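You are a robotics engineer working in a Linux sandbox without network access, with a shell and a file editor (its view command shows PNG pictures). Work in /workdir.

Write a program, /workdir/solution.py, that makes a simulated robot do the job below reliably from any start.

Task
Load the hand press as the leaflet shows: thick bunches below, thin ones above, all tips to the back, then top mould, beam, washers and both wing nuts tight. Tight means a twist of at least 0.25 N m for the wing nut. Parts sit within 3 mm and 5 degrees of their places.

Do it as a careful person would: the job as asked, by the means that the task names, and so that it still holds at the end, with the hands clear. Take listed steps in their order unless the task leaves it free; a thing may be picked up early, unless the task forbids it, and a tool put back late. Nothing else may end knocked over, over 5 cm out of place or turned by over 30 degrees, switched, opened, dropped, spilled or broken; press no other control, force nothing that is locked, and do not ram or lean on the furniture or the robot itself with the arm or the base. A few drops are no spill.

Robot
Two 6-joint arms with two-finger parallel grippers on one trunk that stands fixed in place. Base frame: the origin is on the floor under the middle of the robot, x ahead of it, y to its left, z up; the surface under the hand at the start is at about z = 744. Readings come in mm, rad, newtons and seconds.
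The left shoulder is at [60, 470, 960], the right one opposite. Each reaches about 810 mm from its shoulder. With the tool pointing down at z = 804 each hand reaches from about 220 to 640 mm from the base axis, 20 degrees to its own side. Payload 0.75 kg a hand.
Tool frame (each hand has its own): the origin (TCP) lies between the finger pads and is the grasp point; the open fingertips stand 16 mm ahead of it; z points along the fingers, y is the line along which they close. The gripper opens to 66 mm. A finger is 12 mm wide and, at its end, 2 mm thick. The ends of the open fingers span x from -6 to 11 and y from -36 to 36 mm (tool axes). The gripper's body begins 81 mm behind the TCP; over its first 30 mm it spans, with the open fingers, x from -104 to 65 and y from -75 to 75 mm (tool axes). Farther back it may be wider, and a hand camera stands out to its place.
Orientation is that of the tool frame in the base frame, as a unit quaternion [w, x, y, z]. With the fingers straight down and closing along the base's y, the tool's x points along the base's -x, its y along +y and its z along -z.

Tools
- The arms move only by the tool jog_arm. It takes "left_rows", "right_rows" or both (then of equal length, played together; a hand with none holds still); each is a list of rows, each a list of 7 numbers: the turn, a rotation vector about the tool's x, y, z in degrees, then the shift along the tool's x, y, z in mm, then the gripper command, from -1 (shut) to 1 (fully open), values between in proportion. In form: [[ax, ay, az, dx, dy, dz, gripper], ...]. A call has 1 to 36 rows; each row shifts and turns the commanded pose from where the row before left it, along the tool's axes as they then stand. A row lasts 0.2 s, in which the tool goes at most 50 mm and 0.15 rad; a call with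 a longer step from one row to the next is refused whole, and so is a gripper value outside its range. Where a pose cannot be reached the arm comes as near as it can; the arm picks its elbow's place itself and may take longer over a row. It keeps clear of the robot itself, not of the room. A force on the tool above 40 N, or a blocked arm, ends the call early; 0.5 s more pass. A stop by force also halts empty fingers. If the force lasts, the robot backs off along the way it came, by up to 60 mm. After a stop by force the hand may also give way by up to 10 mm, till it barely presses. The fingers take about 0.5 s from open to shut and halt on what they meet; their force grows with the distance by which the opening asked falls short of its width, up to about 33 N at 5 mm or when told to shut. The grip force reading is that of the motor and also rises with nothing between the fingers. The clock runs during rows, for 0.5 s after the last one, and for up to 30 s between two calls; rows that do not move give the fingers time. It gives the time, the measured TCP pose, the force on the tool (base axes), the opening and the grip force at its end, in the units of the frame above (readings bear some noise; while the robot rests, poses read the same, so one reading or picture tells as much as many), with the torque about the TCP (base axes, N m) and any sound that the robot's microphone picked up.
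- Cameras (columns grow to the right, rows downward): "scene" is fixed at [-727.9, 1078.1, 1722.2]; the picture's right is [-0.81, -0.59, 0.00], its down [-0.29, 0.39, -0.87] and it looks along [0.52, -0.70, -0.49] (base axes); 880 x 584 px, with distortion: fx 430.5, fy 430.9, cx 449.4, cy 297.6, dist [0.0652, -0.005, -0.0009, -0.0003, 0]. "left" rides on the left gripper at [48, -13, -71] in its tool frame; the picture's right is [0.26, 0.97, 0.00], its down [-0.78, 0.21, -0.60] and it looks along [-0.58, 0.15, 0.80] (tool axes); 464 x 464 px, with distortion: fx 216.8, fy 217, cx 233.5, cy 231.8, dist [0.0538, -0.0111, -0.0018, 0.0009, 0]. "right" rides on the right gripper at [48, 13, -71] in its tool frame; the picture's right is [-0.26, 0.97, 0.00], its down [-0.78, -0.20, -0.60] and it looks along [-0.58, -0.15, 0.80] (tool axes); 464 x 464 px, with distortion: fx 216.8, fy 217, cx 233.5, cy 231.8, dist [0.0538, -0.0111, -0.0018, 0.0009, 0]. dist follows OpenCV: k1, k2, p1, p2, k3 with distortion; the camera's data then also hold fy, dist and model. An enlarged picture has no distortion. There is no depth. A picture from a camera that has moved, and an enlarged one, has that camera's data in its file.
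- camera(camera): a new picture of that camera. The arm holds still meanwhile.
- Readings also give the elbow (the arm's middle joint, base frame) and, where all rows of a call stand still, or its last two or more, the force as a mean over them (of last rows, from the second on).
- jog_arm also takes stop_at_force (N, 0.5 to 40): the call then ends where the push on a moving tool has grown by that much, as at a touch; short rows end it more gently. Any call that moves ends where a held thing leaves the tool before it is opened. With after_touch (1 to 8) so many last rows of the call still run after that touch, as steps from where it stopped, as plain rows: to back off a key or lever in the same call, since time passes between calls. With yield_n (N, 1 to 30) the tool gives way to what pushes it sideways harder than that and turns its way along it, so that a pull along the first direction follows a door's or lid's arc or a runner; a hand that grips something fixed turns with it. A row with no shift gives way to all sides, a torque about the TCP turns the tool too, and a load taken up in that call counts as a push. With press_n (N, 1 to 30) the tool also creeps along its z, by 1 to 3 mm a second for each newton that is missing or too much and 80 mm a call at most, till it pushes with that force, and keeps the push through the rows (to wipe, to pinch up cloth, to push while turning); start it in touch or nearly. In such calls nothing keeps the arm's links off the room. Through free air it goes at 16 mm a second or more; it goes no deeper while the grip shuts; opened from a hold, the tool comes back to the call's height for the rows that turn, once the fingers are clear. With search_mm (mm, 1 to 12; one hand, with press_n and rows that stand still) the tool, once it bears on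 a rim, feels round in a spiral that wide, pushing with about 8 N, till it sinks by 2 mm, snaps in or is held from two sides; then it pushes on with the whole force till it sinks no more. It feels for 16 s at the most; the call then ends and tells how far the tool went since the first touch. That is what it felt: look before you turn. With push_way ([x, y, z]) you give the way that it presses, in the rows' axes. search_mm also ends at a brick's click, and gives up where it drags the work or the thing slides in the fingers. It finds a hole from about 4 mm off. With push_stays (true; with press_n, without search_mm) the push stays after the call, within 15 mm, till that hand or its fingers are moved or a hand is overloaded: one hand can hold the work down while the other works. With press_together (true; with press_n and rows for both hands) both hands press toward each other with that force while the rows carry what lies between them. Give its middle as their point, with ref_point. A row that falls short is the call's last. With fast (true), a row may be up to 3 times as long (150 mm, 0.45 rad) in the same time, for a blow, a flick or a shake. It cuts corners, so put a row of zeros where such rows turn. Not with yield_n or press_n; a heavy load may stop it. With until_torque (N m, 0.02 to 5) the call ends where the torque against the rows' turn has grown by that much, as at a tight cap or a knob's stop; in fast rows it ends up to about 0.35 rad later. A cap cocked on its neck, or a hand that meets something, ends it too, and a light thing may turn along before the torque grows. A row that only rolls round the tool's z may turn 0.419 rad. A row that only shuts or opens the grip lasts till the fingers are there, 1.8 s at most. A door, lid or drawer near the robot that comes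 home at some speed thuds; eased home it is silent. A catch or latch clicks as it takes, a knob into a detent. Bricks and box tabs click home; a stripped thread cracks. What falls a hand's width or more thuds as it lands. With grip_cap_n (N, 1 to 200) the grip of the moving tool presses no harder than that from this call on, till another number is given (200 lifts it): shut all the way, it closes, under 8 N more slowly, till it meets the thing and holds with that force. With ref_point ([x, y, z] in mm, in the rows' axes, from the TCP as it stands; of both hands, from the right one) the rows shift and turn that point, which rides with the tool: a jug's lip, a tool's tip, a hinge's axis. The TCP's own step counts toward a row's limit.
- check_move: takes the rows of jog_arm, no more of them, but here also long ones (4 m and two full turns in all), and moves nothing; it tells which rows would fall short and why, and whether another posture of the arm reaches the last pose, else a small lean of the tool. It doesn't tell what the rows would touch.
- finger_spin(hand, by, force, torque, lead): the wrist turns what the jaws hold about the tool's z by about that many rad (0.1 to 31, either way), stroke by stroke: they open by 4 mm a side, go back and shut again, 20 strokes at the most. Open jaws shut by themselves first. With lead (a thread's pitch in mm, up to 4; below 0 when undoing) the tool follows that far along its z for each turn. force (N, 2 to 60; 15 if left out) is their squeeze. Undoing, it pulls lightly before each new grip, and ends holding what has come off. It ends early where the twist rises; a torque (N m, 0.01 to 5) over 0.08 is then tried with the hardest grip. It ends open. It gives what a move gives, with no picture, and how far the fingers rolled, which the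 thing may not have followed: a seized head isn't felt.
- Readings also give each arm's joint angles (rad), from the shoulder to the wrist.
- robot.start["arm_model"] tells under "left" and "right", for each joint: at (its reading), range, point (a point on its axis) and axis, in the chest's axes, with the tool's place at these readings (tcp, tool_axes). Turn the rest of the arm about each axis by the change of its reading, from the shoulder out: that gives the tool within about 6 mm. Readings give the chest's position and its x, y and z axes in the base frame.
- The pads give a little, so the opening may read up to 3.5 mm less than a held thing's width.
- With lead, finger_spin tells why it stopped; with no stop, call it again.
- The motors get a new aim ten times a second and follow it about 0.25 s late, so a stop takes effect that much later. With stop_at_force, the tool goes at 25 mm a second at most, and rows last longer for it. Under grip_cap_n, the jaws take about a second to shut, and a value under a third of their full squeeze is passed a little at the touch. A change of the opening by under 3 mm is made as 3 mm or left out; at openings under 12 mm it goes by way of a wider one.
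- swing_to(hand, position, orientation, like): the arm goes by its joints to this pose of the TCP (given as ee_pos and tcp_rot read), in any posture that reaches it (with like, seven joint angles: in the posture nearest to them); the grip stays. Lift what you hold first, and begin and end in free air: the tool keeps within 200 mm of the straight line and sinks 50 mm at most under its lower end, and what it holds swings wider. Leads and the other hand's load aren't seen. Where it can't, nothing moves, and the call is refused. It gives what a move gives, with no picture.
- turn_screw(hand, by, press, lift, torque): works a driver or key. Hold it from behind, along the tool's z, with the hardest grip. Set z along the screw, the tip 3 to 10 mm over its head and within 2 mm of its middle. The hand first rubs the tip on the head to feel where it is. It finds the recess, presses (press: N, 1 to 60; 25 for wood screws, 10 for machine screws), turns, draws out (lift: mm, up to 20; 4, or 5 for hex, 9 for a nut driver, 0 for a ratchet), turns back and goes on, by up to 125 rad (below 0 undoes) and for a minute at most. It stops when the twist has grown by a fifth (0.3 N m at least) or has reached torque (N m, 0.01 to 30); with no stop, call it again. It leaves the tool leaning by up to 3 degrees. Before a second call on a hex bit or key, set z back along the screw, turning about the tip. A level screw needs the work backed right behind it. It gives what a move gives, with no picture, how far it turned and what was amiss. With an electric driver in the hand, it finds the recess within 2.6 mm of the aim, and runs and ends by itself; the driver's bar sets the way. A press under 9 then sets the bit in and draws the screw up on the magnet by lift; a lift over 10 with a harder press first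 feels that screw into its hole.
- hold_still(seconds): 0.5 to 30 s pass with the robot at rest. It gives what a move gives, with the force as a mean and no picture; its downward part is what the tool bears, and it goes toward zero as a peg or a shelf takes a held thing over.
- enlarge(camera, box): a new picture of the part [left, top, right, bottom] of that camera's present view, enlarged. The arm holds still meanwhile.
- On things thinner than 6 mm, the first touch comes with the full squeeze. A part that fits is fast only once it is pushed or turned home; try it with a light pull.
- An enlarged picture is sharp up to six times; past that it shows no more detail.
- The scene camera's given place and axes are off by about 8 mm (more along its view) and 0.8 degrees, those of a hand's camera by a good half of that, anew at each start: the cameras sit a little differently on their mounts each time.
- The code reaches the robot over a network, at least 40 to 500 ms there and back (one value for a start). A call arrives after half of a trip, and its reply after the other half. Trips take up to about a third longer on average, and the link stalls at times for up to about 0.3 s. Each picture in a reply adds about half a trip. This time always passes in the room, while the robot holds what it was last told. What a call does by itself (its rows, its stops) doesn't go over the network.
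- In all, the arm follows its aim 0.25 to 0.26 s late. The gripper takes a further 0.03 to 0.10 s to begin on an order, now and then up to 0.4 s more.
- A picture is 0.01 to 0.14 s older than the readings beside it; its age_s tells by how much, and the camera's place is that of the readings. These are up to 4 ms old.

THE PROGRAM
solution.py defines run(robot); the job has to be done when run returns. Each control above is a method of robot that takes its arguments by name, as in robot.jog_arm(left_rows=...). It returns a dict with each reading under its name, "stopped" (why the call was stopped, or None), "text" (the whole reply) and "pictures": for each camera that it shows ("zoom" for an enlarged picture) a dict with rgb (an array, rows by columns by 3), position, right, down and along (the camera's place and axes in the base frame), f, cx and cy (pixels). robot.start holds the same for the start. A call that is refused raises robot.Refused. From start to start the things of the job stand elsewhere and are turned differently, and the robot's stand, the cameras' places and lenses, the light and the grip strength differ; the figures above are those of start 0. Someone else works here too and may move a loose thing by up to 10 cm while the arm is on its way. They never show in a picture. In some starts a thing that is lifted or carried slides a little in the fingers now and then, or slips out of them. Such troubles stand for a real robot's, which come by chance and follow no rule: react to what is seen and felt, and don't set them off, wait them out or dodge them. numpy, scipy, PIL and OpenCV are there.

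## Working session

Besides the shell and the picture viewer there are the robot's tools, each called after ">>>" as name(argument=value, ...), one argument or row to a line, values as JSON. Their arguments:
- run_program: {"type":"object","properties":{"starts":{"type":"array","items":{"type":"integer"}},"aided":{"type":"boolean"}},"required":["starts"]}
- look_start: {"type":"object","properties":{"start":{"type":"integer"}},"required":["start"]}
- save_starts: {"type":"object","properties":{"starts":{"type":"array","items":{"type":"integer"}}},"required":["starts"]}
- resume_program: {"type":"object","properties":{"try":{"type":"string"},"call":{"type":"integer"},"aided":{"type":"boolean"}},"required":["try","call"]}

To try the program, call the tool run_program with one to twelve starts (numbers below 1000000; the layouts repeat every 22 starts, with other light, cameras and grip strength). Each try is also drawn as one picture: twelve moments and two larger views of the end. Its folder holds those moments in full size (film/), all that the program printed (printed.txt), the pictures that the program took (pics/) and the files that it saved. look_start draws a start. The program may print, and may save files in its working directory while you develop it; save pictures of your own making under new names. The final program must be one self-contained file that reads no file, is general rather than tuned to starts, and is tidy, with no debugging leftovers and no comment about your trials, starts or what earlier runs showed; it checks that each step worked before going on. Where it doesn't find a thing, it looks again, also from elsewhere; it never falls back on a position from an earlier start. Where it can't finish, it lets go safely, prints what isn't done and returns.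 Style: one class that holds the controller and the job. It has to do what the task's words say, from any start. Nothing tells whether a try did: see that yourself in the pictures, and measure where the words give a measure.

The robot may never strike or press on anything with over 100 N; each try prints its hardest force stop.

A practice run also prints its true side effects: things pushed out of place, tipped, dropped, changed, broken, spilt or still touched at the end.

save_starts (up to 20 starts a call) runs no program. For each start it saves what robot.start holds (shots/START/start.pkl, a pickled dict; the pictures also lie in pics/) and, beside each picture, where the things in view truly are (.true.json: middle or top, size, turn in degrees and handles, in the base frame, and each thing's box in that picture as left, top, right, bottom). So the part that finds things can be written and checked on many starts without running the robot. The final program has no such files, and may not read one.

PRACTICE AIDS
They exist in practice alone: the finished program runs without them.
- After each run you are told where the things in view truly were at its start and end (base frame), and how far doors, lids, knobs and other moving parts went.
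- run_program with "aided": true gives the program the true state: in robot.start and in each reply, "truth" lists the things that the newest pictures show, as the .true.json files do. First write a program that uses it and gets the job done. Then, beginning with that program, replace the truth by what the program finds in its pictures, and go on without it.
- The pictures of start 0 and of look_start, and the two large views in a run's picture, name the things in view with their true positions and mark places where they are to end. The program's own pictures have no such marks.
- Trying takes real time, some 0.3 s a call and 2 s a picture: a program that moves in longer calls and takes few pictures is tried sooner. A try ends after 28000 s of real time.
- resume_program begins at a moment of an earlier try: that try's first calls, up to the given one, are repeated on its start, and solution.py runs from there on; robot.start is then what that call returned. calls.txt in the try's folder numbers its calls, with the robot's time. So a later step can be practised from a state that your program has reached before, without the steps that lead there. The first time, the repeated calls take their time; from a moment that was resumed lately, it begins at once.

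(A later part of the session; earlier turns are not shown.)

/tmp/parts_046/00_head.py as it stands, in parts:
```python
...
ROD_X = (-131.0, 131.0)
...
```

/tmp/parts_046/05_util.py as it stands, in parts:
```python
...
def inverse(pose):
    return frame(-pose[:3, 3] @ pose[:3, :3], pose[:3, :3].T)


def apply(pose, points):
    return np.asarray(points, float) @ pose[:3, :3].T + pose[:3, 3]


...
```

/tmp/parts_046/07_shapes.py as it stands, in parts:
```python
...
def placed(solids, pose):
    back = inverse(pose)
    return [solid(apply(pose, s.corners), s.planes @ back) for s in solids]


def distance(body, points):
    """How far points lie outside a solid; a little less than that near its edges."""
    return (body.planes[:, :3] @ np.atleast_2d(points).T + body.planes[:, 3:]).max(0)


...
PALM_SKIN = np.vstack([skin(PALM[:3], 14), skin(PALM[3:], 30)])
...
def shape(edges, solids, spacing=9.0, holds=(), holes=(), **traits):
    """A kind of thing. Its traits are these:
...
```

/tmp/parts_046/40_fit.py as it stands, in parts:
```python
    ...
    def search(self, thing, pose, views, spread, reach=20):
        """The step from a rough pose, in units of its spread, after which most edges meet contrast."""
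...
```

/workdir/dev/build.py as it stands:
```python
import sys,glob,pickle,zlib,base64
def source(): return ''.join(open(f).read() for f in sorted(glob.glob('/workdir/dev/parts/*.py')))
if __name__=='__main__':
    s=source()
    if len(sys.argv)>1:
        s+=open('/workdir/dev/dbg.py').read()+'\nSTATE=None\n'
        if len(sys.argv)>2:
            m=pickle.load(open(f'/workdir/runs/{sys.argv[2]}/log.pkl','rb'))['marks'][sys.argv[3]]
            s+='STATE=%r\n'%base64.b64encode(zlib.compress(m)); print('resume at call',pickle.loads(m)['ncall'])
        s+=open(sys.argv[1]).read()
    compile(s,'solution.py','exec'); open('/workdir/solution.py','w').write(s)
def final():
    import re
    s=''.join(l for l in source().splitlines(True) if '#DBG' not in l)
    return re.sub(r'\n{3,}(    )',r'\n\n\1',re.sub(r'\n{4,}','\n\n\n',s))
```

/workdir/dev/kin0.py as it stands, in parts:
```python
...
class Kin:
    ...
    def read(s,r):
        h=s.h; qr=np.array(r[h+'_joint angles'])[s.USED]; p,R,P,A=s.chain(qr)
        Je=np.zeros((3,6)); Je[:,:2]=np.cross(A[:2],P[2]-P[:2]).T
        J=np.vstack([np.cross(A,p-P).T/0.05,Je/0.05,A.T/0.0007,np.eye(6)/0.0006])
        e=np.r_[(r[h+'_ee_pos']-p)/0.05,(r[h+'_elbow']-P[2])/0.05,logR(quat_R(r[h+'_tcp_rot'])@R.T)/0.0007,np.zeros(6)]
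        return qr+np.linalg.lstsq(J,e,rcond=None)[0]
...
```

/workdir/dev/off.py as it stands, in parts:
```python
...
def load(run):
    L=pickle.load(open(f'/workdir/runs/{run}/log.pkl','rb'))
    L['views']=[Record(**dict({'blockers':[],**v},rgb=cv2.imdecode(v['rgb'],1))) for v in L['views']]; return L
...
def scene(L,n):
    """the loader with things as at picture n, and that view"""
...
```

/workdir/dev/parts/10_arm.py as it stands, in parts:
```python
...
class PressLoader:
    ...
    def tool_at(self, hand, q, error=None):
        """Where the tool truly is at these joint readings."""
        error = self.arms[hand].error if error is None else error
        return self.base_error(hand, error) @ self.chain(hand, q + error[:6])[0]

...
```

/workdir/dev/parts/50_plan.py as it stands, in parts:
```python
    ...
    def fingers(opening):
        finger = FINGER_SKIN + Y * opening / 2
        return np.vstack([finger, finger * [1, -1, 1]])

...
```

```bash
cd /workdir/dev; for s in 22 25 26 28 30 32 33 38 39 40 42 57; do echo "== $s: $(N=9 ./tr 049_start$s)"; done; for s in 25 38 39; do ./lg 049_start$s STOPPED | grep -v "left the tool\|at 40 N"; done
```

```text
== 22: [77] thickbu after SEAT: the thick bunch is not in its place; [92] thickbu after shut: r5 SLIP; [688] thinbun after inspect: no hand can look at the thin bunch; [819] topmoul after SEAT: the top mould is not in its place; [910] washer1 after hold: the washer has turned in the fingers; 
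== 25: [431] thinbun after hover: r7  at 40 N; [449] thinbun after hover: the hand is held up; [611] beam0.9 after shut: r5 SLIP; 
== 26: [348] middlem after SEAT: the middle mould is not in its place; [852] wingnut after shut: the fingers missed the wing nut; [868] wingnut after ODD: the arm fell short; [882] wingnut after shut: r5 SLIP; 
== 28: 
== 30: [242] thickbu after SEAT: the thick bunch is not in its place; [257] thickbu after shut: r4 SLIP; [387] thinbun after SEAT: the thin bunch is not in its place; [493] thinbun after SEAT: the thin bunch is not in its place; [520] thinbun after SEAT: the thin bunch is not in its place; [650] beam0.9 after hover: the beam has moved; [1152] wingnut after shut: the wing nut has slipped; 
== 32: [375] thinbun after SEAT: the thin bunch is not in its place; [594] thinbun after SEAT: the thin bunch is not in its place; [624] thinbun after SEAT: the thin bunch is not in its place; 
== 33: [126] thickbu after SEAT: the thick bunch is not in its place; [153] thickbu after SEAT: the thick bunch is not in its place; 
== 38: [418] thinbun after hover: the thin bunch has moved; [518] beam0.9 after shut: r6 SLIP; [551] beam0.8 after SEAT: the beam is not in its place; [650] washer1 after shut: the fingers missed the washer; 
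== 39: [278] middlem after shut: r5 SLIP; [448] thinbun after shut: r6 SLIP; [826] wingnut after shut: r14 SLIP; [890] wingnut after shut: the fingers missed the wing nut; [908] wingnut after shut: the wing nut has slipped; [1025] wingnut after shut: the fingers missed the wing nut; 
== 40: 
== 42: [296] thinbun after SEAT: the thin bunch is not in its place; [419] thinbun after hover: the thin bunch has moved; [438] thinbun after shut: the fingers missed the thin bunch; 
== 57: [169] thickbu after SEAT: the thick bunch is not in its place; [198] thickbu after SEAT: the thick bunch is not in its place; [408] thinbun after hover: the thin bunch has moved; [603] thinbun after SEAT: the thin bunch is not in its place; [686] beam0.9 after shut: the fingers missed the beam; [700] beam0.6 after hover: the beam has moved; [779] beam0.4 after inspect: the beam is nowhere to be seen; [791] beam0.6 after hover: the beam has moved; [872] beam0.4 after inspect: the beam is nowhere to be seen; 
[608] STOPPED stopped in row 2 (right hand):  at 48 N
[1084] STOPPED stopped in row 4 (left hand):  at 43 N
[1085] STOPPED stopped in row 4 (left hand):  at 44 N
[887] STOPPED stopped in row 3 (left hand):  at 44 N
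[890] STOPPED stopped in row 1 (left hand):  at 58 N
[907] STOPPED stopped in row 1 (left hand):  at 56 N
```

```bash
cd /workdir/dev; cat ov.py; ./w1 049_start57 674 690; cat > q2.py <<'EOF'
from off import *
L=load(sys.argv[1]); ns=list(map(int,sys.argv[2:])); V={v.n:v for v in L['views']}
I=[cv2.resize(V[max(k for k in V if k<=n)].rgb[...,::-1],(480,480)) for n in ns]
while len(I)%3: I.append(0*I[0])
cv2.imwrite('/tmp/a.png',np.vstack([np.hstack(I[k:k+3]) for k in range(0,len(I),3)]))
EOF
./py q2.py 049_start57 674 677 691 695 697 700
```

```text
"""ov.py run kind size cols n...: overlay of the pose known at the NEXT picture-less moment (refit offline from the logged pose)"""
from off import *
L=load(sys.argv[1]); d=restore(L,list(L['marks'])[0]) if L['marks'] else None; sz=int(sys.argv[3]); ims=[]
for a in sys.argv[5:]:
    lo,hi=map(int,(a.split('-')*2)[:2])
    for v in L['views']:
        if lo<=v.n<=hi:
            d.prepare(v); T=[Thing(k,p) for k,p in v.things if any(w in k for w in sys.argv[2].split(','))]
            F=[(Thing(k,p),p) for n,k,p in L.get('fits',[]) if v.n in n][-1:]
            im=overlay(d,v,[(t,t.pose) for t in T],sz/len(v.rgb))
            for th,pose in F:
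                for u in d.shown_edges(v,th,pose)[1]: cv2.circle(im,tuple(np.round(((u+.5)*sz/len(v.rgb)-.5)*8).astype(int)),6,(255,0,255),-1,cv2.LINE_AA,3)
            cv2.putText(im,str(v.n),(3,14),0,.5,(0,255,255),1); ims.append(im)
mosaic(ims,int(sys.argv[4]))
675 l [-331 -114 195] z [-.2 -.1 -1] q [0.12 .12 1.87 -.15 1.32 -.87] cmd [13 7 19] F [5 -1 -3] 53.6 
676 l [-356 -129 45] z [-.4 -.1 -.9] q [0.2 .42 2.11 -.5 .9 -.8] cmd [17 13 12] F [1 0 5] 53.6 beam:9.9 board:23.4 
678 l [-359 -119 36] z [-.5 -.1 -.9] q [0.19 .46 2.09 -.55 .87 -.76] cmd [13 9 3] F [-12 -3 20] 52.7 beam:1.1 
679 l [-362 -109 36] z [-.5 0 -.9] q [0.18 .47 2.07 -.56 .87 -.77] cmd [3 5 3] F [-6 -3 14] 53.9 beam:6.0 
680 l [-365 -111 36] z [-.5 0 -.9] q [0.18 .47 2.08 -.57 .86 -.78] cmd [3 3 8] F [6 -5 6] 53.6 beam:7.6 
681 l [-366 -112 36] z [-.5 0 -.9] q [0.18 .46 2.08 -.58 .86 -.78] cmd [1 3 4] F [4 -5 13] 53.6 beam:7.0 
682 l [-366 -111 36] z [-.5 0 -.9] q [0.18 .47 2.07 -.57 .87 -.78] cmd [4 2 3] F [-7 -3 15] 53.6 beam:7.3 
683 l [-375 -117 16] z [-.5 -.1 -.9] q [0.15 .51 2.09 -.6 .82 -.74] cmd [6 -7 5] F [-1 0 9] 53.9 beam:3.4 board:22.7 
684 l [-371 -116 18] z [-.5 -.1 -.9] q [0.16 .51 2.08 -.59 .83 -.76] cmd [13 -5 12] F [-4 2 -3] 53.6 beam:3.7 board:24.0 
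685 l [-368 -113 19] z [-.5 -.1 -.9] q [0.17 .52 2.07 -.59 .83 -.75] cmd [11 -3 11] F [-4 2 -4] 53.6 beam:6.0 
688 l [-370 -116 53] z [-.5 -.1 -.9] q [0.17 .42 2.08 -.55 .92 -.82] cmd [6 -1 10] F [7 -2 -8] 33.5 beam:17.9 
689 l [-409 -109 208] z [0.3 0 -1] q [-.36 .06 1.9 .28 1.26 1.1] cmd [4 1 13] F [1 0 -7] 33.5 
```

View /tmp/a.png

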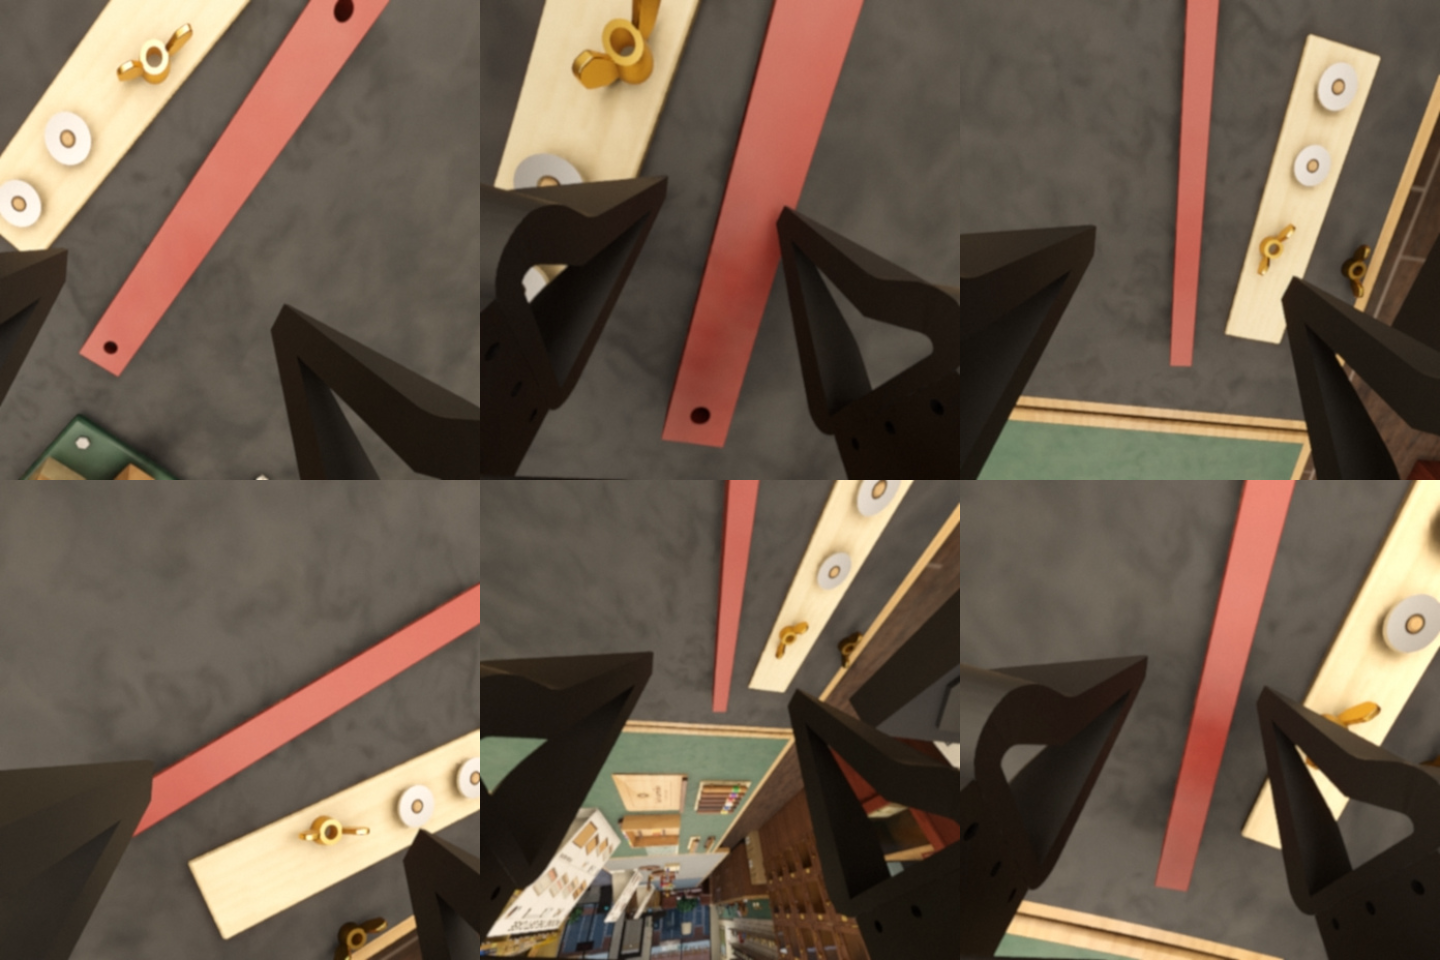

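```bash
cd /workdir/dev; cat parts/40_fit.py; grep -n "def " parts/45_find.py parts/05_util.py | cut -d: -f3- | tr -s ' ' | tr '\n' ';'; python3 - <<'EOF'
import re
s=open('/workdir/dev/parts/45_find.py').read()+open('/workdir/dev/parts/05_util.py').read()
for name in ('grounded','find_fallen','resting','ground','level','slanted','leeway'):
    print(re.search(r'^( *)(@\w+\n *)?def %s\(.*?(?=^\n+\1\S|^\n+\S|\Z)'%name,s,re.S|re.M)[0])
EOF
```

```text
    # ------------------------------------------------------------------ fitting edges

    @staticmethod
    def hidden(points, eye, solids):
        """Which points are hidden from the eye by one of the solids."""
        hidden = np.zeros(len(points), bool)
        for body in solids:
            near = points @ body.planes[:, :3].T + body.planes[:, 3] + 0.4
            far = body.planes[:, :3] @ eye + body.planes[:, 3] + 0.4
            doubtful = ~np.any((near > 0) & (far > 0), 1)
            if doubtful.any():
                near = near[doubtful]
                share = near / (near - far + 1e-9)
                hidden[doubtful] |= np.where(near > 0, share, 0).max(1) < np.where(far > 0, share, 1).min(1)
        return hidden

    def shown_edges(self, view, thing, pose):
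        """The edge samples that a view can show: their places, pixels and outward normals."""
        edges = thing.shape.edges
        points = apply(pose, edges[:, :3])
        along, walls = edges[:, 3:6] @ pose[:3, :3].T, edges[:, 6:9] @ pose[:3, :3].T
        to_eye = view.pose[:3, 3] - points
        points = points + edges[:, 9:] * unit(np.cross(along, to_eye))
        pixels = self.project(view, points)
        normals = unit(self.project(view, points + 0.1 * along) - pixels)[:, ::-1] * [-1, 1]
        face = np.sum(to_eye * walls, 1) <= 0
        wall = np.sum(to_eye * np.cross(walls, along), 1) > 0
        width = np.abs(np.sum((self.project(view, points + walls) - pixels) * normals, 1))
        normals[~face] *= -1
        shown = (face ^ wall) | (face & wall & (width > 3.5 * view.blur) & (not thing.matt))
        shown &= sample(view.free, pixels[None], cv2.INTER_NEAREST)[0] > 0
        shown[shown] = ~self.hidden(points[shown], view.pose[:3, 3], view.blockers
                                    + placed(thing.shape.solids, pose) + thing.screens)
        return points[shown], pixels[shown], normals[shown]

    def probe(self, view, thing, pose, reach):
        """The picture's contrast across each shown edge, and how the edge moves with the pose."""
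        points, pixels, normals = self.shown_edges(view, thing, pose)
        if len(points) < 6:
            return None
        scale = view.focal[0] / np.median((points - view.pose[:3, 3]) @ view.pose[:3, 2])
        span = max(2 * view.blur, reach * scale)
        steps = np.arange(-span - 3 * view.blur, span + 3.1 * view.blur, 0.5 * view.blur)
        line = pixels[:, None] + steps[:, None] * normals[:, None]
        aside = 2 * view.blur * normals[:, None, ::-1] * [-1, 1]
        profile = np.abs(sum(sample(view.light, line + k * aside, cv2.INTER_CUBIC) for k in (-1, 0, 1))) / 3
        shade = 128 * profile / np.sqrt(profile.mean(1, keepdims=True) + 0.01)
        change, trust = shade[:, 6:-3] - shade[:, 3:-6], sample(view.free, line[:, 4:-5]).astype(float)
        if thing.matt:
            tint = np.log(profile + 0.001) @ thing.shape.tint / 2
            inner, outer, own = tint[:, :-9], tint[:, 9:], np.percentile(tint[:, steps < 0], 80)
            trust *= np.clip((inner - outer) / 0.35, 0, 1) * np.clip(2 - (own - inner) / 0.35, 0, 1)
            change = 3 * change - 2 * change.mean(2, keepdims=True)
        shifts = self.project(view, points[:, None] + 0.1 * np.eye(3)) - pixels[:, None]
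        slopes = 10 * np.sum(shifts * normals[:, None], 2)
        return Record(rise=norm(change), trust=trust, steps=(steps[9:] + steps[:-9]) / 2, span=span, scale=scale,
                      slopes=np.hstack([slopes, np.cross(points - pose[:3, 3], slopes)]))

    @staticmethod
    def nearest_edges(probe):
        """How far from each sample the picture has an edge, and whether it has one."""
        rise, steps, inner, trust = probe.rise, probe.steps, probe.rise[:, 1:-1], probe.trust[:, 1:-1]
        peaks = (inner >= rise[:, :-2]) & (inner >= rise[:, 2:]) & (inner > 9) & (trust > 0.3)
        best = 1 + np.argmax(peaks * trust * np.sqrt(inner) * np.exp(-(steps[1:-1] / probe.span) ** 2 / 2), 1)
        before, top, after = (rise[np.arange(len(best)), best + k] for k in (-1, 0, 1))
        fine = (steps[1] - steps[0]) / 2 * (before - after) / np.minimum(before - 2 * top + after, -1e-3)
        return np.where(peaks.any(1), steps[best] + fine, 0), peaks.any(1)

    def search(self, thing, pose, views, spread, reach=20):
        """The step from a rough pose, in units of its spread, after which most edges meet contrast."""
        probes = [probe for view in views if (probe := self.probe(view, thing, pose, reach))]
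        if not probes:
            return np.zeros(6)
        steps, dice = np.linspace(-reach, reach, 81), np.random.default_rng(0)
        merit = np.array([np.interp(steps * p.scale, p.steps, row) for p in probes
                          for row in p.trust / (1 + (25 / (p.rise + 1e-3)) ** 2)])
        chosen = dice.permutation(len(merit))[:600]
        merit, slopes = merit[chosen], np.vstack([p.slopes / p.scale for p in probes])[chosen] @ spread * 40 / reach
        best = np.zeros((1, 6))
        for share in (1, 0.5, 0.25, 0.12, 0.06):
            tries = dice.normal(best[dice.integers(len(best), size=700)], share)
            soft = cv2.GaussianBlur(merit, (0, 1), 3 * share) - 0.5 * cv2.GaussianBlur(merit, (0, 1), 10)
            columns = np.clip(tries @ slopes.T + 40.5, 0, 80).astype(int)
            best = tries[np.argsort(-soft[np.arange(len(soft)), columns].sum(1))[:15]]
        return best[0]

    def edge_terms(self, view, thing, pose, reach):
        """The normal equations that one view gives for a thing's pose, and how many edges it met."""
        probe = self.probe(view, thing, pose, reach)
        if not probe:
            return Record(stiff=np.zeros((6, 6)), pull=np.zeros(6), met=0, shown=0)
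        miss, found = self.nearest_edges(probe)
        weight = found / (1 + (2.5 * miss / probe.span) ** 2) / (0.5 + 0.2 * probe.scale) ** 2
        return Record(stiff=probe.slopes.T * weight @ probe.slopes, pull=probe.slopes.T * weight @ miss,
                      met=np.sum(found & (np.abs(miss) < probe.span / 2)), shown=len(miss))

    def fit(self, thing, pose, views, spread, reaches=(3, 2, 1, 1), first=np.zeros(6)):
        """Moves a pose till a thing's edges lie on those in the views.

        `spread` says how far the pose may be off. The result holds the pose, the share of the
        shown edges that were met, their number, and a merit by which fits compare.
        """
        state = np.r_[first, np.zeros(6 * len(views))]
        for reach in reaches:
            stiff, pull, met, shown = np.eye(len(state)), -state, 0, 0
            for k, view in enumerate(views):
                link = spread @ np.eye(6, len(state))
                ray = pose[:3, 3] - view.pose[:3, 3]
                link[:, 6 * k + 6:6 * k + 12] = lever(ray) * VIEW_SPREAD
                link[:3, 6 * k + 6:6 * k + 9] += RANGE_SPREAD * np.outer(ray, unit(ray))
                terms = self.edge_terms(view, thing, moved(pose, *np.split(link @ state, 2)), reach)
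                stiff, pull = stiff + link.T @ terms.stiff @ link, pull + link.T @ terms.pull
                met, shown = met + terms.met, shown + terms.shown
            state += np.linalg.solve(stiff, pull)
        return Record(pose=moved(pose, *np.split(spread @ state[:6], 2)), share=met / max(shown, 1), met=met,
                      merit=met - 2 * (shown - met))

    def anchor(self, view):
        """Lines a view up on the press and what is stacked on it."""
        spread, start, state = 4 * VIEW_SPREAD, view.pose, np.zeros(6)
        stack = [thing for thing in self.of_kind(*LAYERS) if thing.done]
        for thing in stack:
            thing.screens = self.obstacles([thing])
        for reach in (3, 2, 1, 1):
            stiff, pull = np.diag(spread ** -2), -state / spread ** 2
            for thing in stack:
                terms = self.edge_terms(view, thing, thing.pose, reach)
                link = -lever(thing.pose[:3, 3] - start[:3, 3])
                stiff, pull = stiff + link.T @ terms.stiff @ link, pull + link.T @ terms.pull
            state += np.linalg.solve(stiff, pull)
            view.pose = moved(start, *np.split(state, 2))

    def best_fit(self, thing, poses, views, spread, reach=12):
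        """The best fit at or near any of some rough poses."""
        starts = [(poses[0], np.zeros(6)), *((pose, self.search(thing, pose, views, spread, reach)) for pose in poses)]
        fits = [self.fit(thing, pose, views, spread, first=first) for pose, first in starts]
        return max(fits, key=lambda fit: fit.merit)
 def top_view(self, views, places):; def match_patches(shape, places, colours, foot):; def ground(self, places, things, margin=0):; def grounded(self, shape, pose):; def resting(self, thing, pose, below):; def of_kind(self, *kinds):; def on_bench(self, places, margin=0):; def bench_grid(self, step, middle=np.zeros(3), span=np.inf):; def find_flat(self, thing, views, places, foot=0.0):; def find_fallen(self, thing, views, places):; def best_near(poses):; def spots(shape, places, colours, open_, count):; def nearest_views(self, views, place, count=5):; def likeness(self, thing, pose, views):; def find_small(self, thing, views, places, count, overhang=-6):; def tumbled(self, thing, place, views):; def distinct(self, thing, fits):;def rot_x(a):;def rot_y(a):;def rot_z(a):;def rot(vector):;def rotvec(matrix):;def frame(position=(0, 0, 0), rotation=np.eye(3)):;def inverse(pose):;def apply(pose, points):;def moved(pose, shift=(0, 0, 0), turn=(0, 0, 0)):;def gap(start, goal):;def blend(start, goal, share):;def norm(vectors):;def unit(vectors):;def skew(vectors):;def lever(arm):;def leeway(spread, pose=np.eye(4)):;def wrap(angle, period=2 * np.pi):;def heading(vector):;def level(pose, height):;def slanted(tools, angle):;def leading(flags):;def smooth(path):;def totals(index, values, count=None):;def grid(low, high, step, height):;def sample(image, pixels, mode=cv2.INTER_LINEAR):;def tone(colours):;def alike(tones, shape):;def pointing(bearing, lean, roll):;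    def grounded(self, shape, pose):
        """The pose, raised out of the table if it has been measured too low."""
        return moved(pose, max(self.table - np.percentile(apply(pose, shape.skin)[:, 2], 5), 0) * Z)

    def find_fallen(self, thing, views, places):
        """The pose of a large flat thing that may lie on others or lean on them. A mould may seem a groove off."""
        others = [other for other in self.things if other is not thing]
        stack = self.ground(self.press.middle[None], [other for other in self.of_kind(*LAYERS) if other.done])[0]

        def best_near(poses):
            rests = [self.resting(thing, pose, below)
                     for pose in poses for below in (others, set(others) - {self.press})]
            poses += [self.best_fit(thing, [pose], self.nearest_views(views, pose[:3, 3]), 1.5 * leeway(ASKEW), 20).pose
                      for pose in rests]
            return max(poses, key=lambda pose: self.fit(thing, pose, views, leeway(ROUGH) / 9, [1]).merit)

        best = best_near([self.find_flat(thing, views, places + 12 * Z, foot).pose
                          for foot in (0, 20, stack - self.table)])
        return best_near([best @ frame(along * X) for along in (0, -GROOVE, GROOVE)])

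    def resting(self, thing, pose, below):
        """The pose in which a thing comes to lie on the things below it."""
        flat, points = level(pose, self.table), thing.shape.skin
        rises = self.ground(apply(flat, points), below) - self.table - points[:, 2]
        faces = ConvexHull([*np.c_[points[:, :2], rises], -100 * Z]).equations
        face = max(faces[faces[:, 2] > 0.3], key=lambda face: face[3] / face[2])
        return flat @ frame(-face[3] / face[2] * Z, rot(np.cross(Z, face[:3]) * (1, thing.kind in LAYERS, 0)))

    def ground(self, places, things, margin=0):
        """The height of the table, or of the highest of these things, at each place."""
        heights = np.full(places.shape[:-1], self.table)
        for thing in things:
            flat = inverse(level(thing.pose, 0))
            local = apply(flat, places)[..., :2]
            for body in placed(thing.shape.solids, flat @ thing.pose):
                low, high = body.corners.min(0), body.corners.max(0)
                under = np.all((local > low[:2] - margin) & (local < high[:2] + margin), -1)
                heights[under] = np.maximum(heights[under], high[2])
        return heights

def level(pose, height):
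    """The pose set flat at a height."""
    return frame([*pose[:2, 3], height], rot_z(heading(pose[:3, 0])))

def slanted(tools, angle):
    """Poses of the tool, turned about the upright through its fingertips."""
    turned = frame(rotation=rot_z(angle)) @ tools
    turned[..., 3] += (tools - turned) @ (0, 0, 8, 1)
    return turned

def leeway(spread, pose=np.eye(4)):
    """The likely shifts and turns of something, given along a pose's axes, as columns in base axes."""
    return block_diag(pose[:3, :3], pose[:3, :3]) * spread
```

```bash
cd /workdir/dev; ./lr 049_start39 820 912 | cut -c1-130; ./w1 049_start39 885 891; ./w1 049_start39 904 909; ./lr 049_start25 604 612 | cut -c1-130;  ./w1 049_start25 606 609; ./w1 049_start38 1082 1086
```

```text
[821] hover 0.69 61 [-0.47 0.03 0.22] [-55.48 0.1]
[823] at grasp [0.54 0.13 0.16 0 0 -0]
[824] shut 17.2 33.0
[826] STOPPED stopped in row 14 (left hand): the held thing left the tool
[826] TROUBLE stopped in row 14 (left hand): the held thing left the tool
[833] inspect wing nut 0.0 0 [0 0 0] 47.69
[839] inspect wing nut 0.35 63 [-0.83 -2.39 -1.69] 54.78
[877] inspect wing nut 0.83 150 [-0.6 0.54 -1.06] 52.86
[877] plan left 82.34 False [0 7.26 22.89] [338 703.3 742.8 -177.5 73.5 -983.2]
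[881] hover 0.81 63 [0.81 -0.48 -0.6] [37.45 10.35]
[887] STOPPED stopped in row 3 (left hand):  at 44 N
[888] STOPPED stopped in row 9 (left hand):  at 40 N
[889] at grasp [1.25 0.31 6.19 0.02 0.01 -0.02]
[890] STOPPED stopped in row 1 (left hand):  at 58 N
[890] shut 54.3 0.0
[890] TROUBLE the fingers missed the wing nut
[896] inspect wing nut 0.78 136 [1.15 2.18 1] 50.84
[896] plan left 90.71 False [0 7.26 22.89] [339.4 705.2 743.8 2.3 66.1 -988.2]
[899] hover 0.95 74 [0.24 0.51 -1.1] [35.91 10.7]
[905] STOPPED stopped in row 2 (left hand):  at 40 N
[906] at grasp [0.47 -0.12 5.36 0.02 0.01 -0.02]
[907] STOPPED stopped in row 1 (left hand):  at 56 N
[907] shut 51.8 0.1
[908] TROUBLE the wing nut has slipped
885 l [-609 -237 20] z [-.6 .1 -.8] q [-.31 .49 2.4 -1.76 .53 -.07] cmd [2 0 0] F [-5 -5 16] 62.3 wing n:4.0 board:16.7 
886 l [-609 -237 20] z [-.6 .1 -.8] q [-.31 .49 2.4 -1.76 .53 -.08] cmd [1 0 0] F [-3 -7 17] 62.6 wing n:4.0 board:16.7 
887 l [-608 -237 20] z [-.6 .1 -.8] q [-.31 .49 2.4 -1.76 .53 -.09] cmd [4 2 -4] F [-5 -5 7] 62.3 wing n:4.1 board:16.2 STOP
887 r [564 -169 295] z [0 .2 -1] q [-.09 -.3 2 -.01 1.3 -1.5] cmd [-1 0 7] F [-2 0 0] 65.8 STOP
888 l [-608 -237 20] z [-.6 .1 -.8] q [-.3 .49 2.41 -1.77 .54 -.08] cmd [5 2 -4] F [-2 -4 5] 62.3 wing n:4.1 board:15.8 STOP
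889 l [-609 -237 20] z [-.6 .1 -.8] q [-.3 .49 2.4 -1.79 .55 -.05] cmd [4 2 -3] F [-14 -14 29] 63.0 wing n:3.6 board:16.5 
890 l [-610 -237 20] z [-.6 .1 -.8] q [-.31 .5 2.4 -1.78 .55 -.06] cmd [4 0 -4] F [0 1 2] 54.3 wing n:0.1 board:18.2 STOP
891 l [-610 -235 21] z [-.6 .1 -.8] q [-.3 .49 2.4 -1.78 .55 -.07] cmd [2 1 -4] F [2 0 1] 65.5 wing n:3.2 board:17.6 
904 l [-611 -237 21] z [-.6 .1 -.8] q [-.32 .48 2.4 -1.76 .52 -.09] cmd [4 1 2] F [-7 -4 14] 62.3 wing n:5.5 board:18.7 
905 l [-610 -237 20] z [-.6 .1 -.8] q [-.32 .48 2.4 -1.76 .52 -.11] cmd [5 3 -3] F [-4 -4 6] 62.1 wing n:5.4 board:18.1 STOP
906 l [-611 -236 20] z [-.6 .1 -.8] q [-.32 .49 2.4 -1.79 .53 -.07] cmd [5 2 -2] F [-14 -12 33] 63.0 wing n:4.9 board:18.5 
907 l [-613 -234 20] z [-.6 .1 -.8] q [-.32 .5 2.39 -1.79 .54 -.08] cmd [2 -1 -2] F [7 3 -6] 51.8 wing n:-1.7 board:19.7 STOP
908 l [-611 -237 61] z [-.6 .1 -.8] q [-.31 .34 2.42 -1.6 .54 -.32] cmd [6 3 2] F [6 3 -10] .0 
909 l [-612 -237 61] z [-.6 .1 -.8] q [-.31 .34 2.42 -1.6 .54 -.31] cmd [3 3 5] F [7 3 -7] 14.0 
[605] STOPPED stopped in row 2 (right hand):  at 40 N
[606] STOPPED stopped in row 4 (right hand):  at 40 N
[608] STOPPED stopped in row 2 (right hand):  at 48 N
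[609] at grasp [1.82 0.23 7.89 0.01 -0.01 0.01]
[610] shut 37.2 32.8
[611] STOPPED stopped in row 5 (right hand): the held thing left the tool
[611] TROUBLE stopped in row 5 (right hand): the held thing left the tool
606 r [98 -164 31] z [-.6 -.3 -.7] q [0.65 .79 1.59 -2.02 -.83 1.04] cmd [4 6 -1] F [-4 -4 3] 53.8 beam:7.0 top mo:7.7 STOP
607 r [97 -164 31] z [-.6 -.3 -.7] q [0.65 .79 1.59 -2.02 -.83 1.03] cmd [4 5 -0] F [-21 -20 21] 53.8 beam:6.4 top mo:7.3 
608 r [97 -164 31] z [-.6 -.3 -.7] q [0.65 .79 1.59 -2.02 -.83 1.04] cmd [3 5 -1] F [-4 -5 4] 53.8 beam:6.4 top mo:7.5 STOP
609 r [97 -164 31] z [-.6 -.3 -.7] q [0.65 .79 1.59 -2.01 -.83 1.04] cmd [3 5 0] F [-18 -18 20] 53.8 beam:6.0 top mo:7.5 
1082 l [-133 -9 140] z [0.1 .1 -1] q [0.61 .71 1.12 .08 1.13 .25] cmd [16 -4 15] F [-10 5 15] 17.5 wing n:-1.6 press:3.0 
1083 l [-134 -9 140] z [0.1 .1 -1] q [0.6 .71 1.12 .1 1.14 .17] cmd [18 -6 9] F [3 -2 5] 17.5 wing n:-1.9 washer:3.6 STOP
1084 l [-135 -9 140] z [0.1 .1 -1] q [0.59 .71 1.12 .13 1.14 .07] cmd [16 -8 9] F [-3 2 3] 17.8 wing n:-1.8 washer:3.5 STOP
1085 l [-136 -9 139] z [0.1 .1 -1] q [0.58 .72 1.11 .16 1.16 -.06] cmd [16 -9 9] F [9 -5 7] 16.8 wing n:-.8 washer:3.2 STOP
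1086 l [-135 -7 139] z [0.1 .1 -1] q [0.58 .72 1.11 .16 1.14 -.09] cmd [1 -2 17] F [10 -5 2] 66.0 beam:6.3 washer:16.3 
```

```bash
cd /workdir/dev; ./lr 049_start25 585 604 | cut -c1-130; ./lr 049_start25 612 630 | cut -c1-130; ./lr 049_start25 418 452 | cut -c1-130; cat > q3.py <<'EOF'
from off import *
L=load(sys.argv[1]); h=sys.argv[2]
for n in map(int,sys.argv[3:]):
    n0=[v.n for v in L['views'] if v.n<=n][-1]; d,v=scene(L,n0); e=[e for e in L['log'] if e['n']==n][0]; q=e['q'][h]; T=d.tool_at(h,q)
    print(n,'tool',apply(inverse(d.press.pose),T[:3,3]).round(),'q',q,'F',e['r'][h+'_wrist_force'],e['r'][h+'_ft_torque'])
    for name,P in (('finger',d.fingers(e['r'][h+'_opening'])),('palm',PALM_SKIN)):
        W=apply(T,P); out=[(round(W[:,2].min()-d.table,1),'table',P[W[:,2].argmin()].round().tolist())]
        for t in d.things:
            D=np.min([distance(b,W) for b in placed(t.shape.solids,t.pose)],0); out.append((round(D.min(),1),t.kind,P[D.argmin()].round().tolist()))
        print('  ',name,[(float(a),b,c) for a,b,c in sorted(out)[:3]])
    print('   rods in tool',apply(inverse(T)@d.press.pose,np.array([[x,0,131] for x in ROD_X])).round().tolist())
EOF
./py q3.py 049_start25 right 609 430 448
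```

```text
[588] at grasp [-0.83 0.5 -0.97 0 0.01 0]
[589] shut 37.4 33.1
[593] at put 0 [0.2 -0.2 0.9 -6.1 -7.9 0.6] [-14.47 0.33]
[598] inspect beam 0.95 81 [0.79 0.69 -0.11] 20.36
[598] plan right 23.47 True [-49.99 0 23.58] [370.2 -12.1 733.6 -72.9 0.8 -0.4]
[602] hover 1.0 66 [-0.31 0.17 -0.31] [-42 0.03]
[616] inspect beam 0.94 80 [-0.04 -1.34 -0.2] 23.04
[616] plan right 25.3 True [55.08 0 17.56] [371.1 -13.5 734.6 106.1 2.1 -7.4]
[619] hover 0.86 54 [0.39 -2.46 -0.29] [42.22 -0.2]
[621] at grasp [-0.44 -0.02 -0.72 0 0 0]
[622] shut 37.4 32.7
[628] hold 0.9 77 [-1 -1.2 0.6 -2.1 -10 -2]
[419] inspect thin bunch 0.9 125 [-1.11 -0.46 -0.43] 49.66
[419] plan right 25.45 True [0 -20.49 13.54] [530.4 -193.6 742.3 -102.8 -0.4 1.7]
[422] hover 0.87 34 [0.12 0.59 -1.42] [-49.19 0.08]
[428] STOPPED stopped in row 3 (right hand):  at 40 N
[429] STOPPED stopped in row 7 (right hand):  at 40 N
[430] STOPPED stopped in row 7 (right hand):  at 40 N
[431] STOPPED stopped in row 7 (right hand):  at 40 N
[431] TROUBLE stopped in row 7 (right hand):  at 40 N
[437] inspect thin bunch 0.94 131 [-1.78 -1.79 3.06] 50.75
[437] plan right 24.51 True [0 -25.95 9.18] [528.7 -194.9 744.6 -102.8 -1.9 2.4]
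[440] hover 0.98 61 [1.08 -0.56 -1.86] [34.98 -0.01]
[448] STOPPED stopped in row 3 (right hand):  at 40 N
[449] TROUBLE the hand is held up
609 tool [  97. -164.   31.] q [ 0.65  0.79  1.59 -2.01 -0.83  1.04] F [-18.0, -18.3, 20.3] [0.42, -2.43, -2.3]
   finger [(6.0, 'beam', [10.0, 27.0, 16.0]), (8.7, 'top mould', [13.0, -58.0, -75.0]), (10.0, 'middle mould', [24.0, -57.0, -64.0])]
   palm [(7.5, 'top mould', [22.0, -75.0, -78.0]), (12.1, 'middle mould', [22.0, -75.0, -78.0]), (23.5, 'beam', [65.0, 28.0, -78.0])]
   rods in tool [[-148.0, -259.0, 5.0], [16.0, -125.0, -149.0]]
430 tool [203.  -8.  32.] q [ 0.79  0.78  1.7   1.74 -0.77 -0.93] F [-5.0, -2.0, 3.7] [0.52, -0.33, 0.8]
   finger [(-2.0, 'thin bunch', [10.0, 11.0, 16.0]), (2.2, 'middle mould', [-16.0, 29.0, -26.0]), (8.8, 'rack', [8.0, -15.0, 13.0])]
   palm [(13.6, 'middle mould', [22.0, 75.0, -84.0]), (22.3, 'press', [65.0, 28.0, -78.0]), (22.9, 'rack', [65.0, -28.0, -78.0])]
   rods in tool [[-61.0, 337.0, -66.0], [-77.0, 75.0, -60.0]]
448 tool [203. -12.  28.] q [ 0.72  0.74  1.64  2.19 -0.65  1.74] F [-2.9, -2.1, 2.2] [0.3, -0.04, 0.07]
   finger [(-1.8, 'thin bunch', [-1.0, -12.0, 16.0]), (1.9, 'middle mould', [6.0, -29.0, -25.0]), (8.9, 'rack', [-2.0, 15.0, 12.0])]
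   palm [(17.8, 'middle mould', [-22.0, -75.0, -78.0]), (23.2, 'rack', [-104.0, 22.0, -88.0]), (30.9, 'press', [22.0, -75.0, -78.0])]
   rods in tool [[54.0, -336.0, -80.0], [66.0, -74.0, -77.0]]
```

```bash
cd /workdir/dev; sed -e 's/^L=load/PALM_SKIN=skin(PALM,3); FINGER_SKIN=skin([FINGER],1.5)\nimport off; off.FINGER_SKIN=FINGER_SKIN\nL=load/' q3.py > q4.py; ./py q4.py 049_start25 right 609 430 448 | grep -v rods
```

```text
609 tool [  97. -164.   31.] q [ 0.65  0.79  1.59 -2.01 -0.83  1.04] F [-18.0, -18.3, 20.3] [0.42, -2.43, -2.3]
   finger [(6.0, 'beam', [10.0, 27.0, 16.0]), (8.6, 'top mould', [13.0, -58.0, -75.0]), (8.7, 'middle mould', [18.0, -57.0, -69.0])]
   palm [(1.7, 'top mould', [13.0, -75.0, -78.0]), (12.0, 'middle mould', [22.0, -66.0, -78.0]), (23.1, 'thin bunch', [15.0, -75.0, -78.0])]
430 tool [203.  -8.  32.] q [ 0.79  0.78  1.7   1.74 -0.77 -0.93] F [-5.0, -2.0, 3.7] [0.52, -0.33, 0.8]
   finger [(-2.0, 'thin bunch', [10.0, 11.0, 16.0]), (0.4, 'middle mould', [-12.0, 31.0, -30.0]), (7.8, 'rack', [11.0, -16.0, 11.0])]
   palm [(13.4, 'middle mould', [22.0, 75.0, -90.0]), (22.2, 'press', [62.0, 14.0, -78.0]), (22.9, 'rack', [65.0, -28.0, -78.0])]
448 tool [203. -12.  28.] q [ 0.72  0.74  1.64  2.19 -0.65  1.74] F [-2.9, -2.1, 2.2] [0.3, -0.04, 0.07]
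   finger [(-1.8, 'thin bunch', [-1.0, -12.0, 16.0]), (-0.4, 'middle mould', [10.0, -32.0, -31.0]), (7.5, 'rack', [-1.0, 15.0, 15.0])]
   palm [(17.8, 'middle mould', [-22.0, -75.0, -78.0]), (23.2, 'rack', [-104.0, 22.0, -88.0]), (30.9, 'press', [22.0, -75.0, -78.0])]
```

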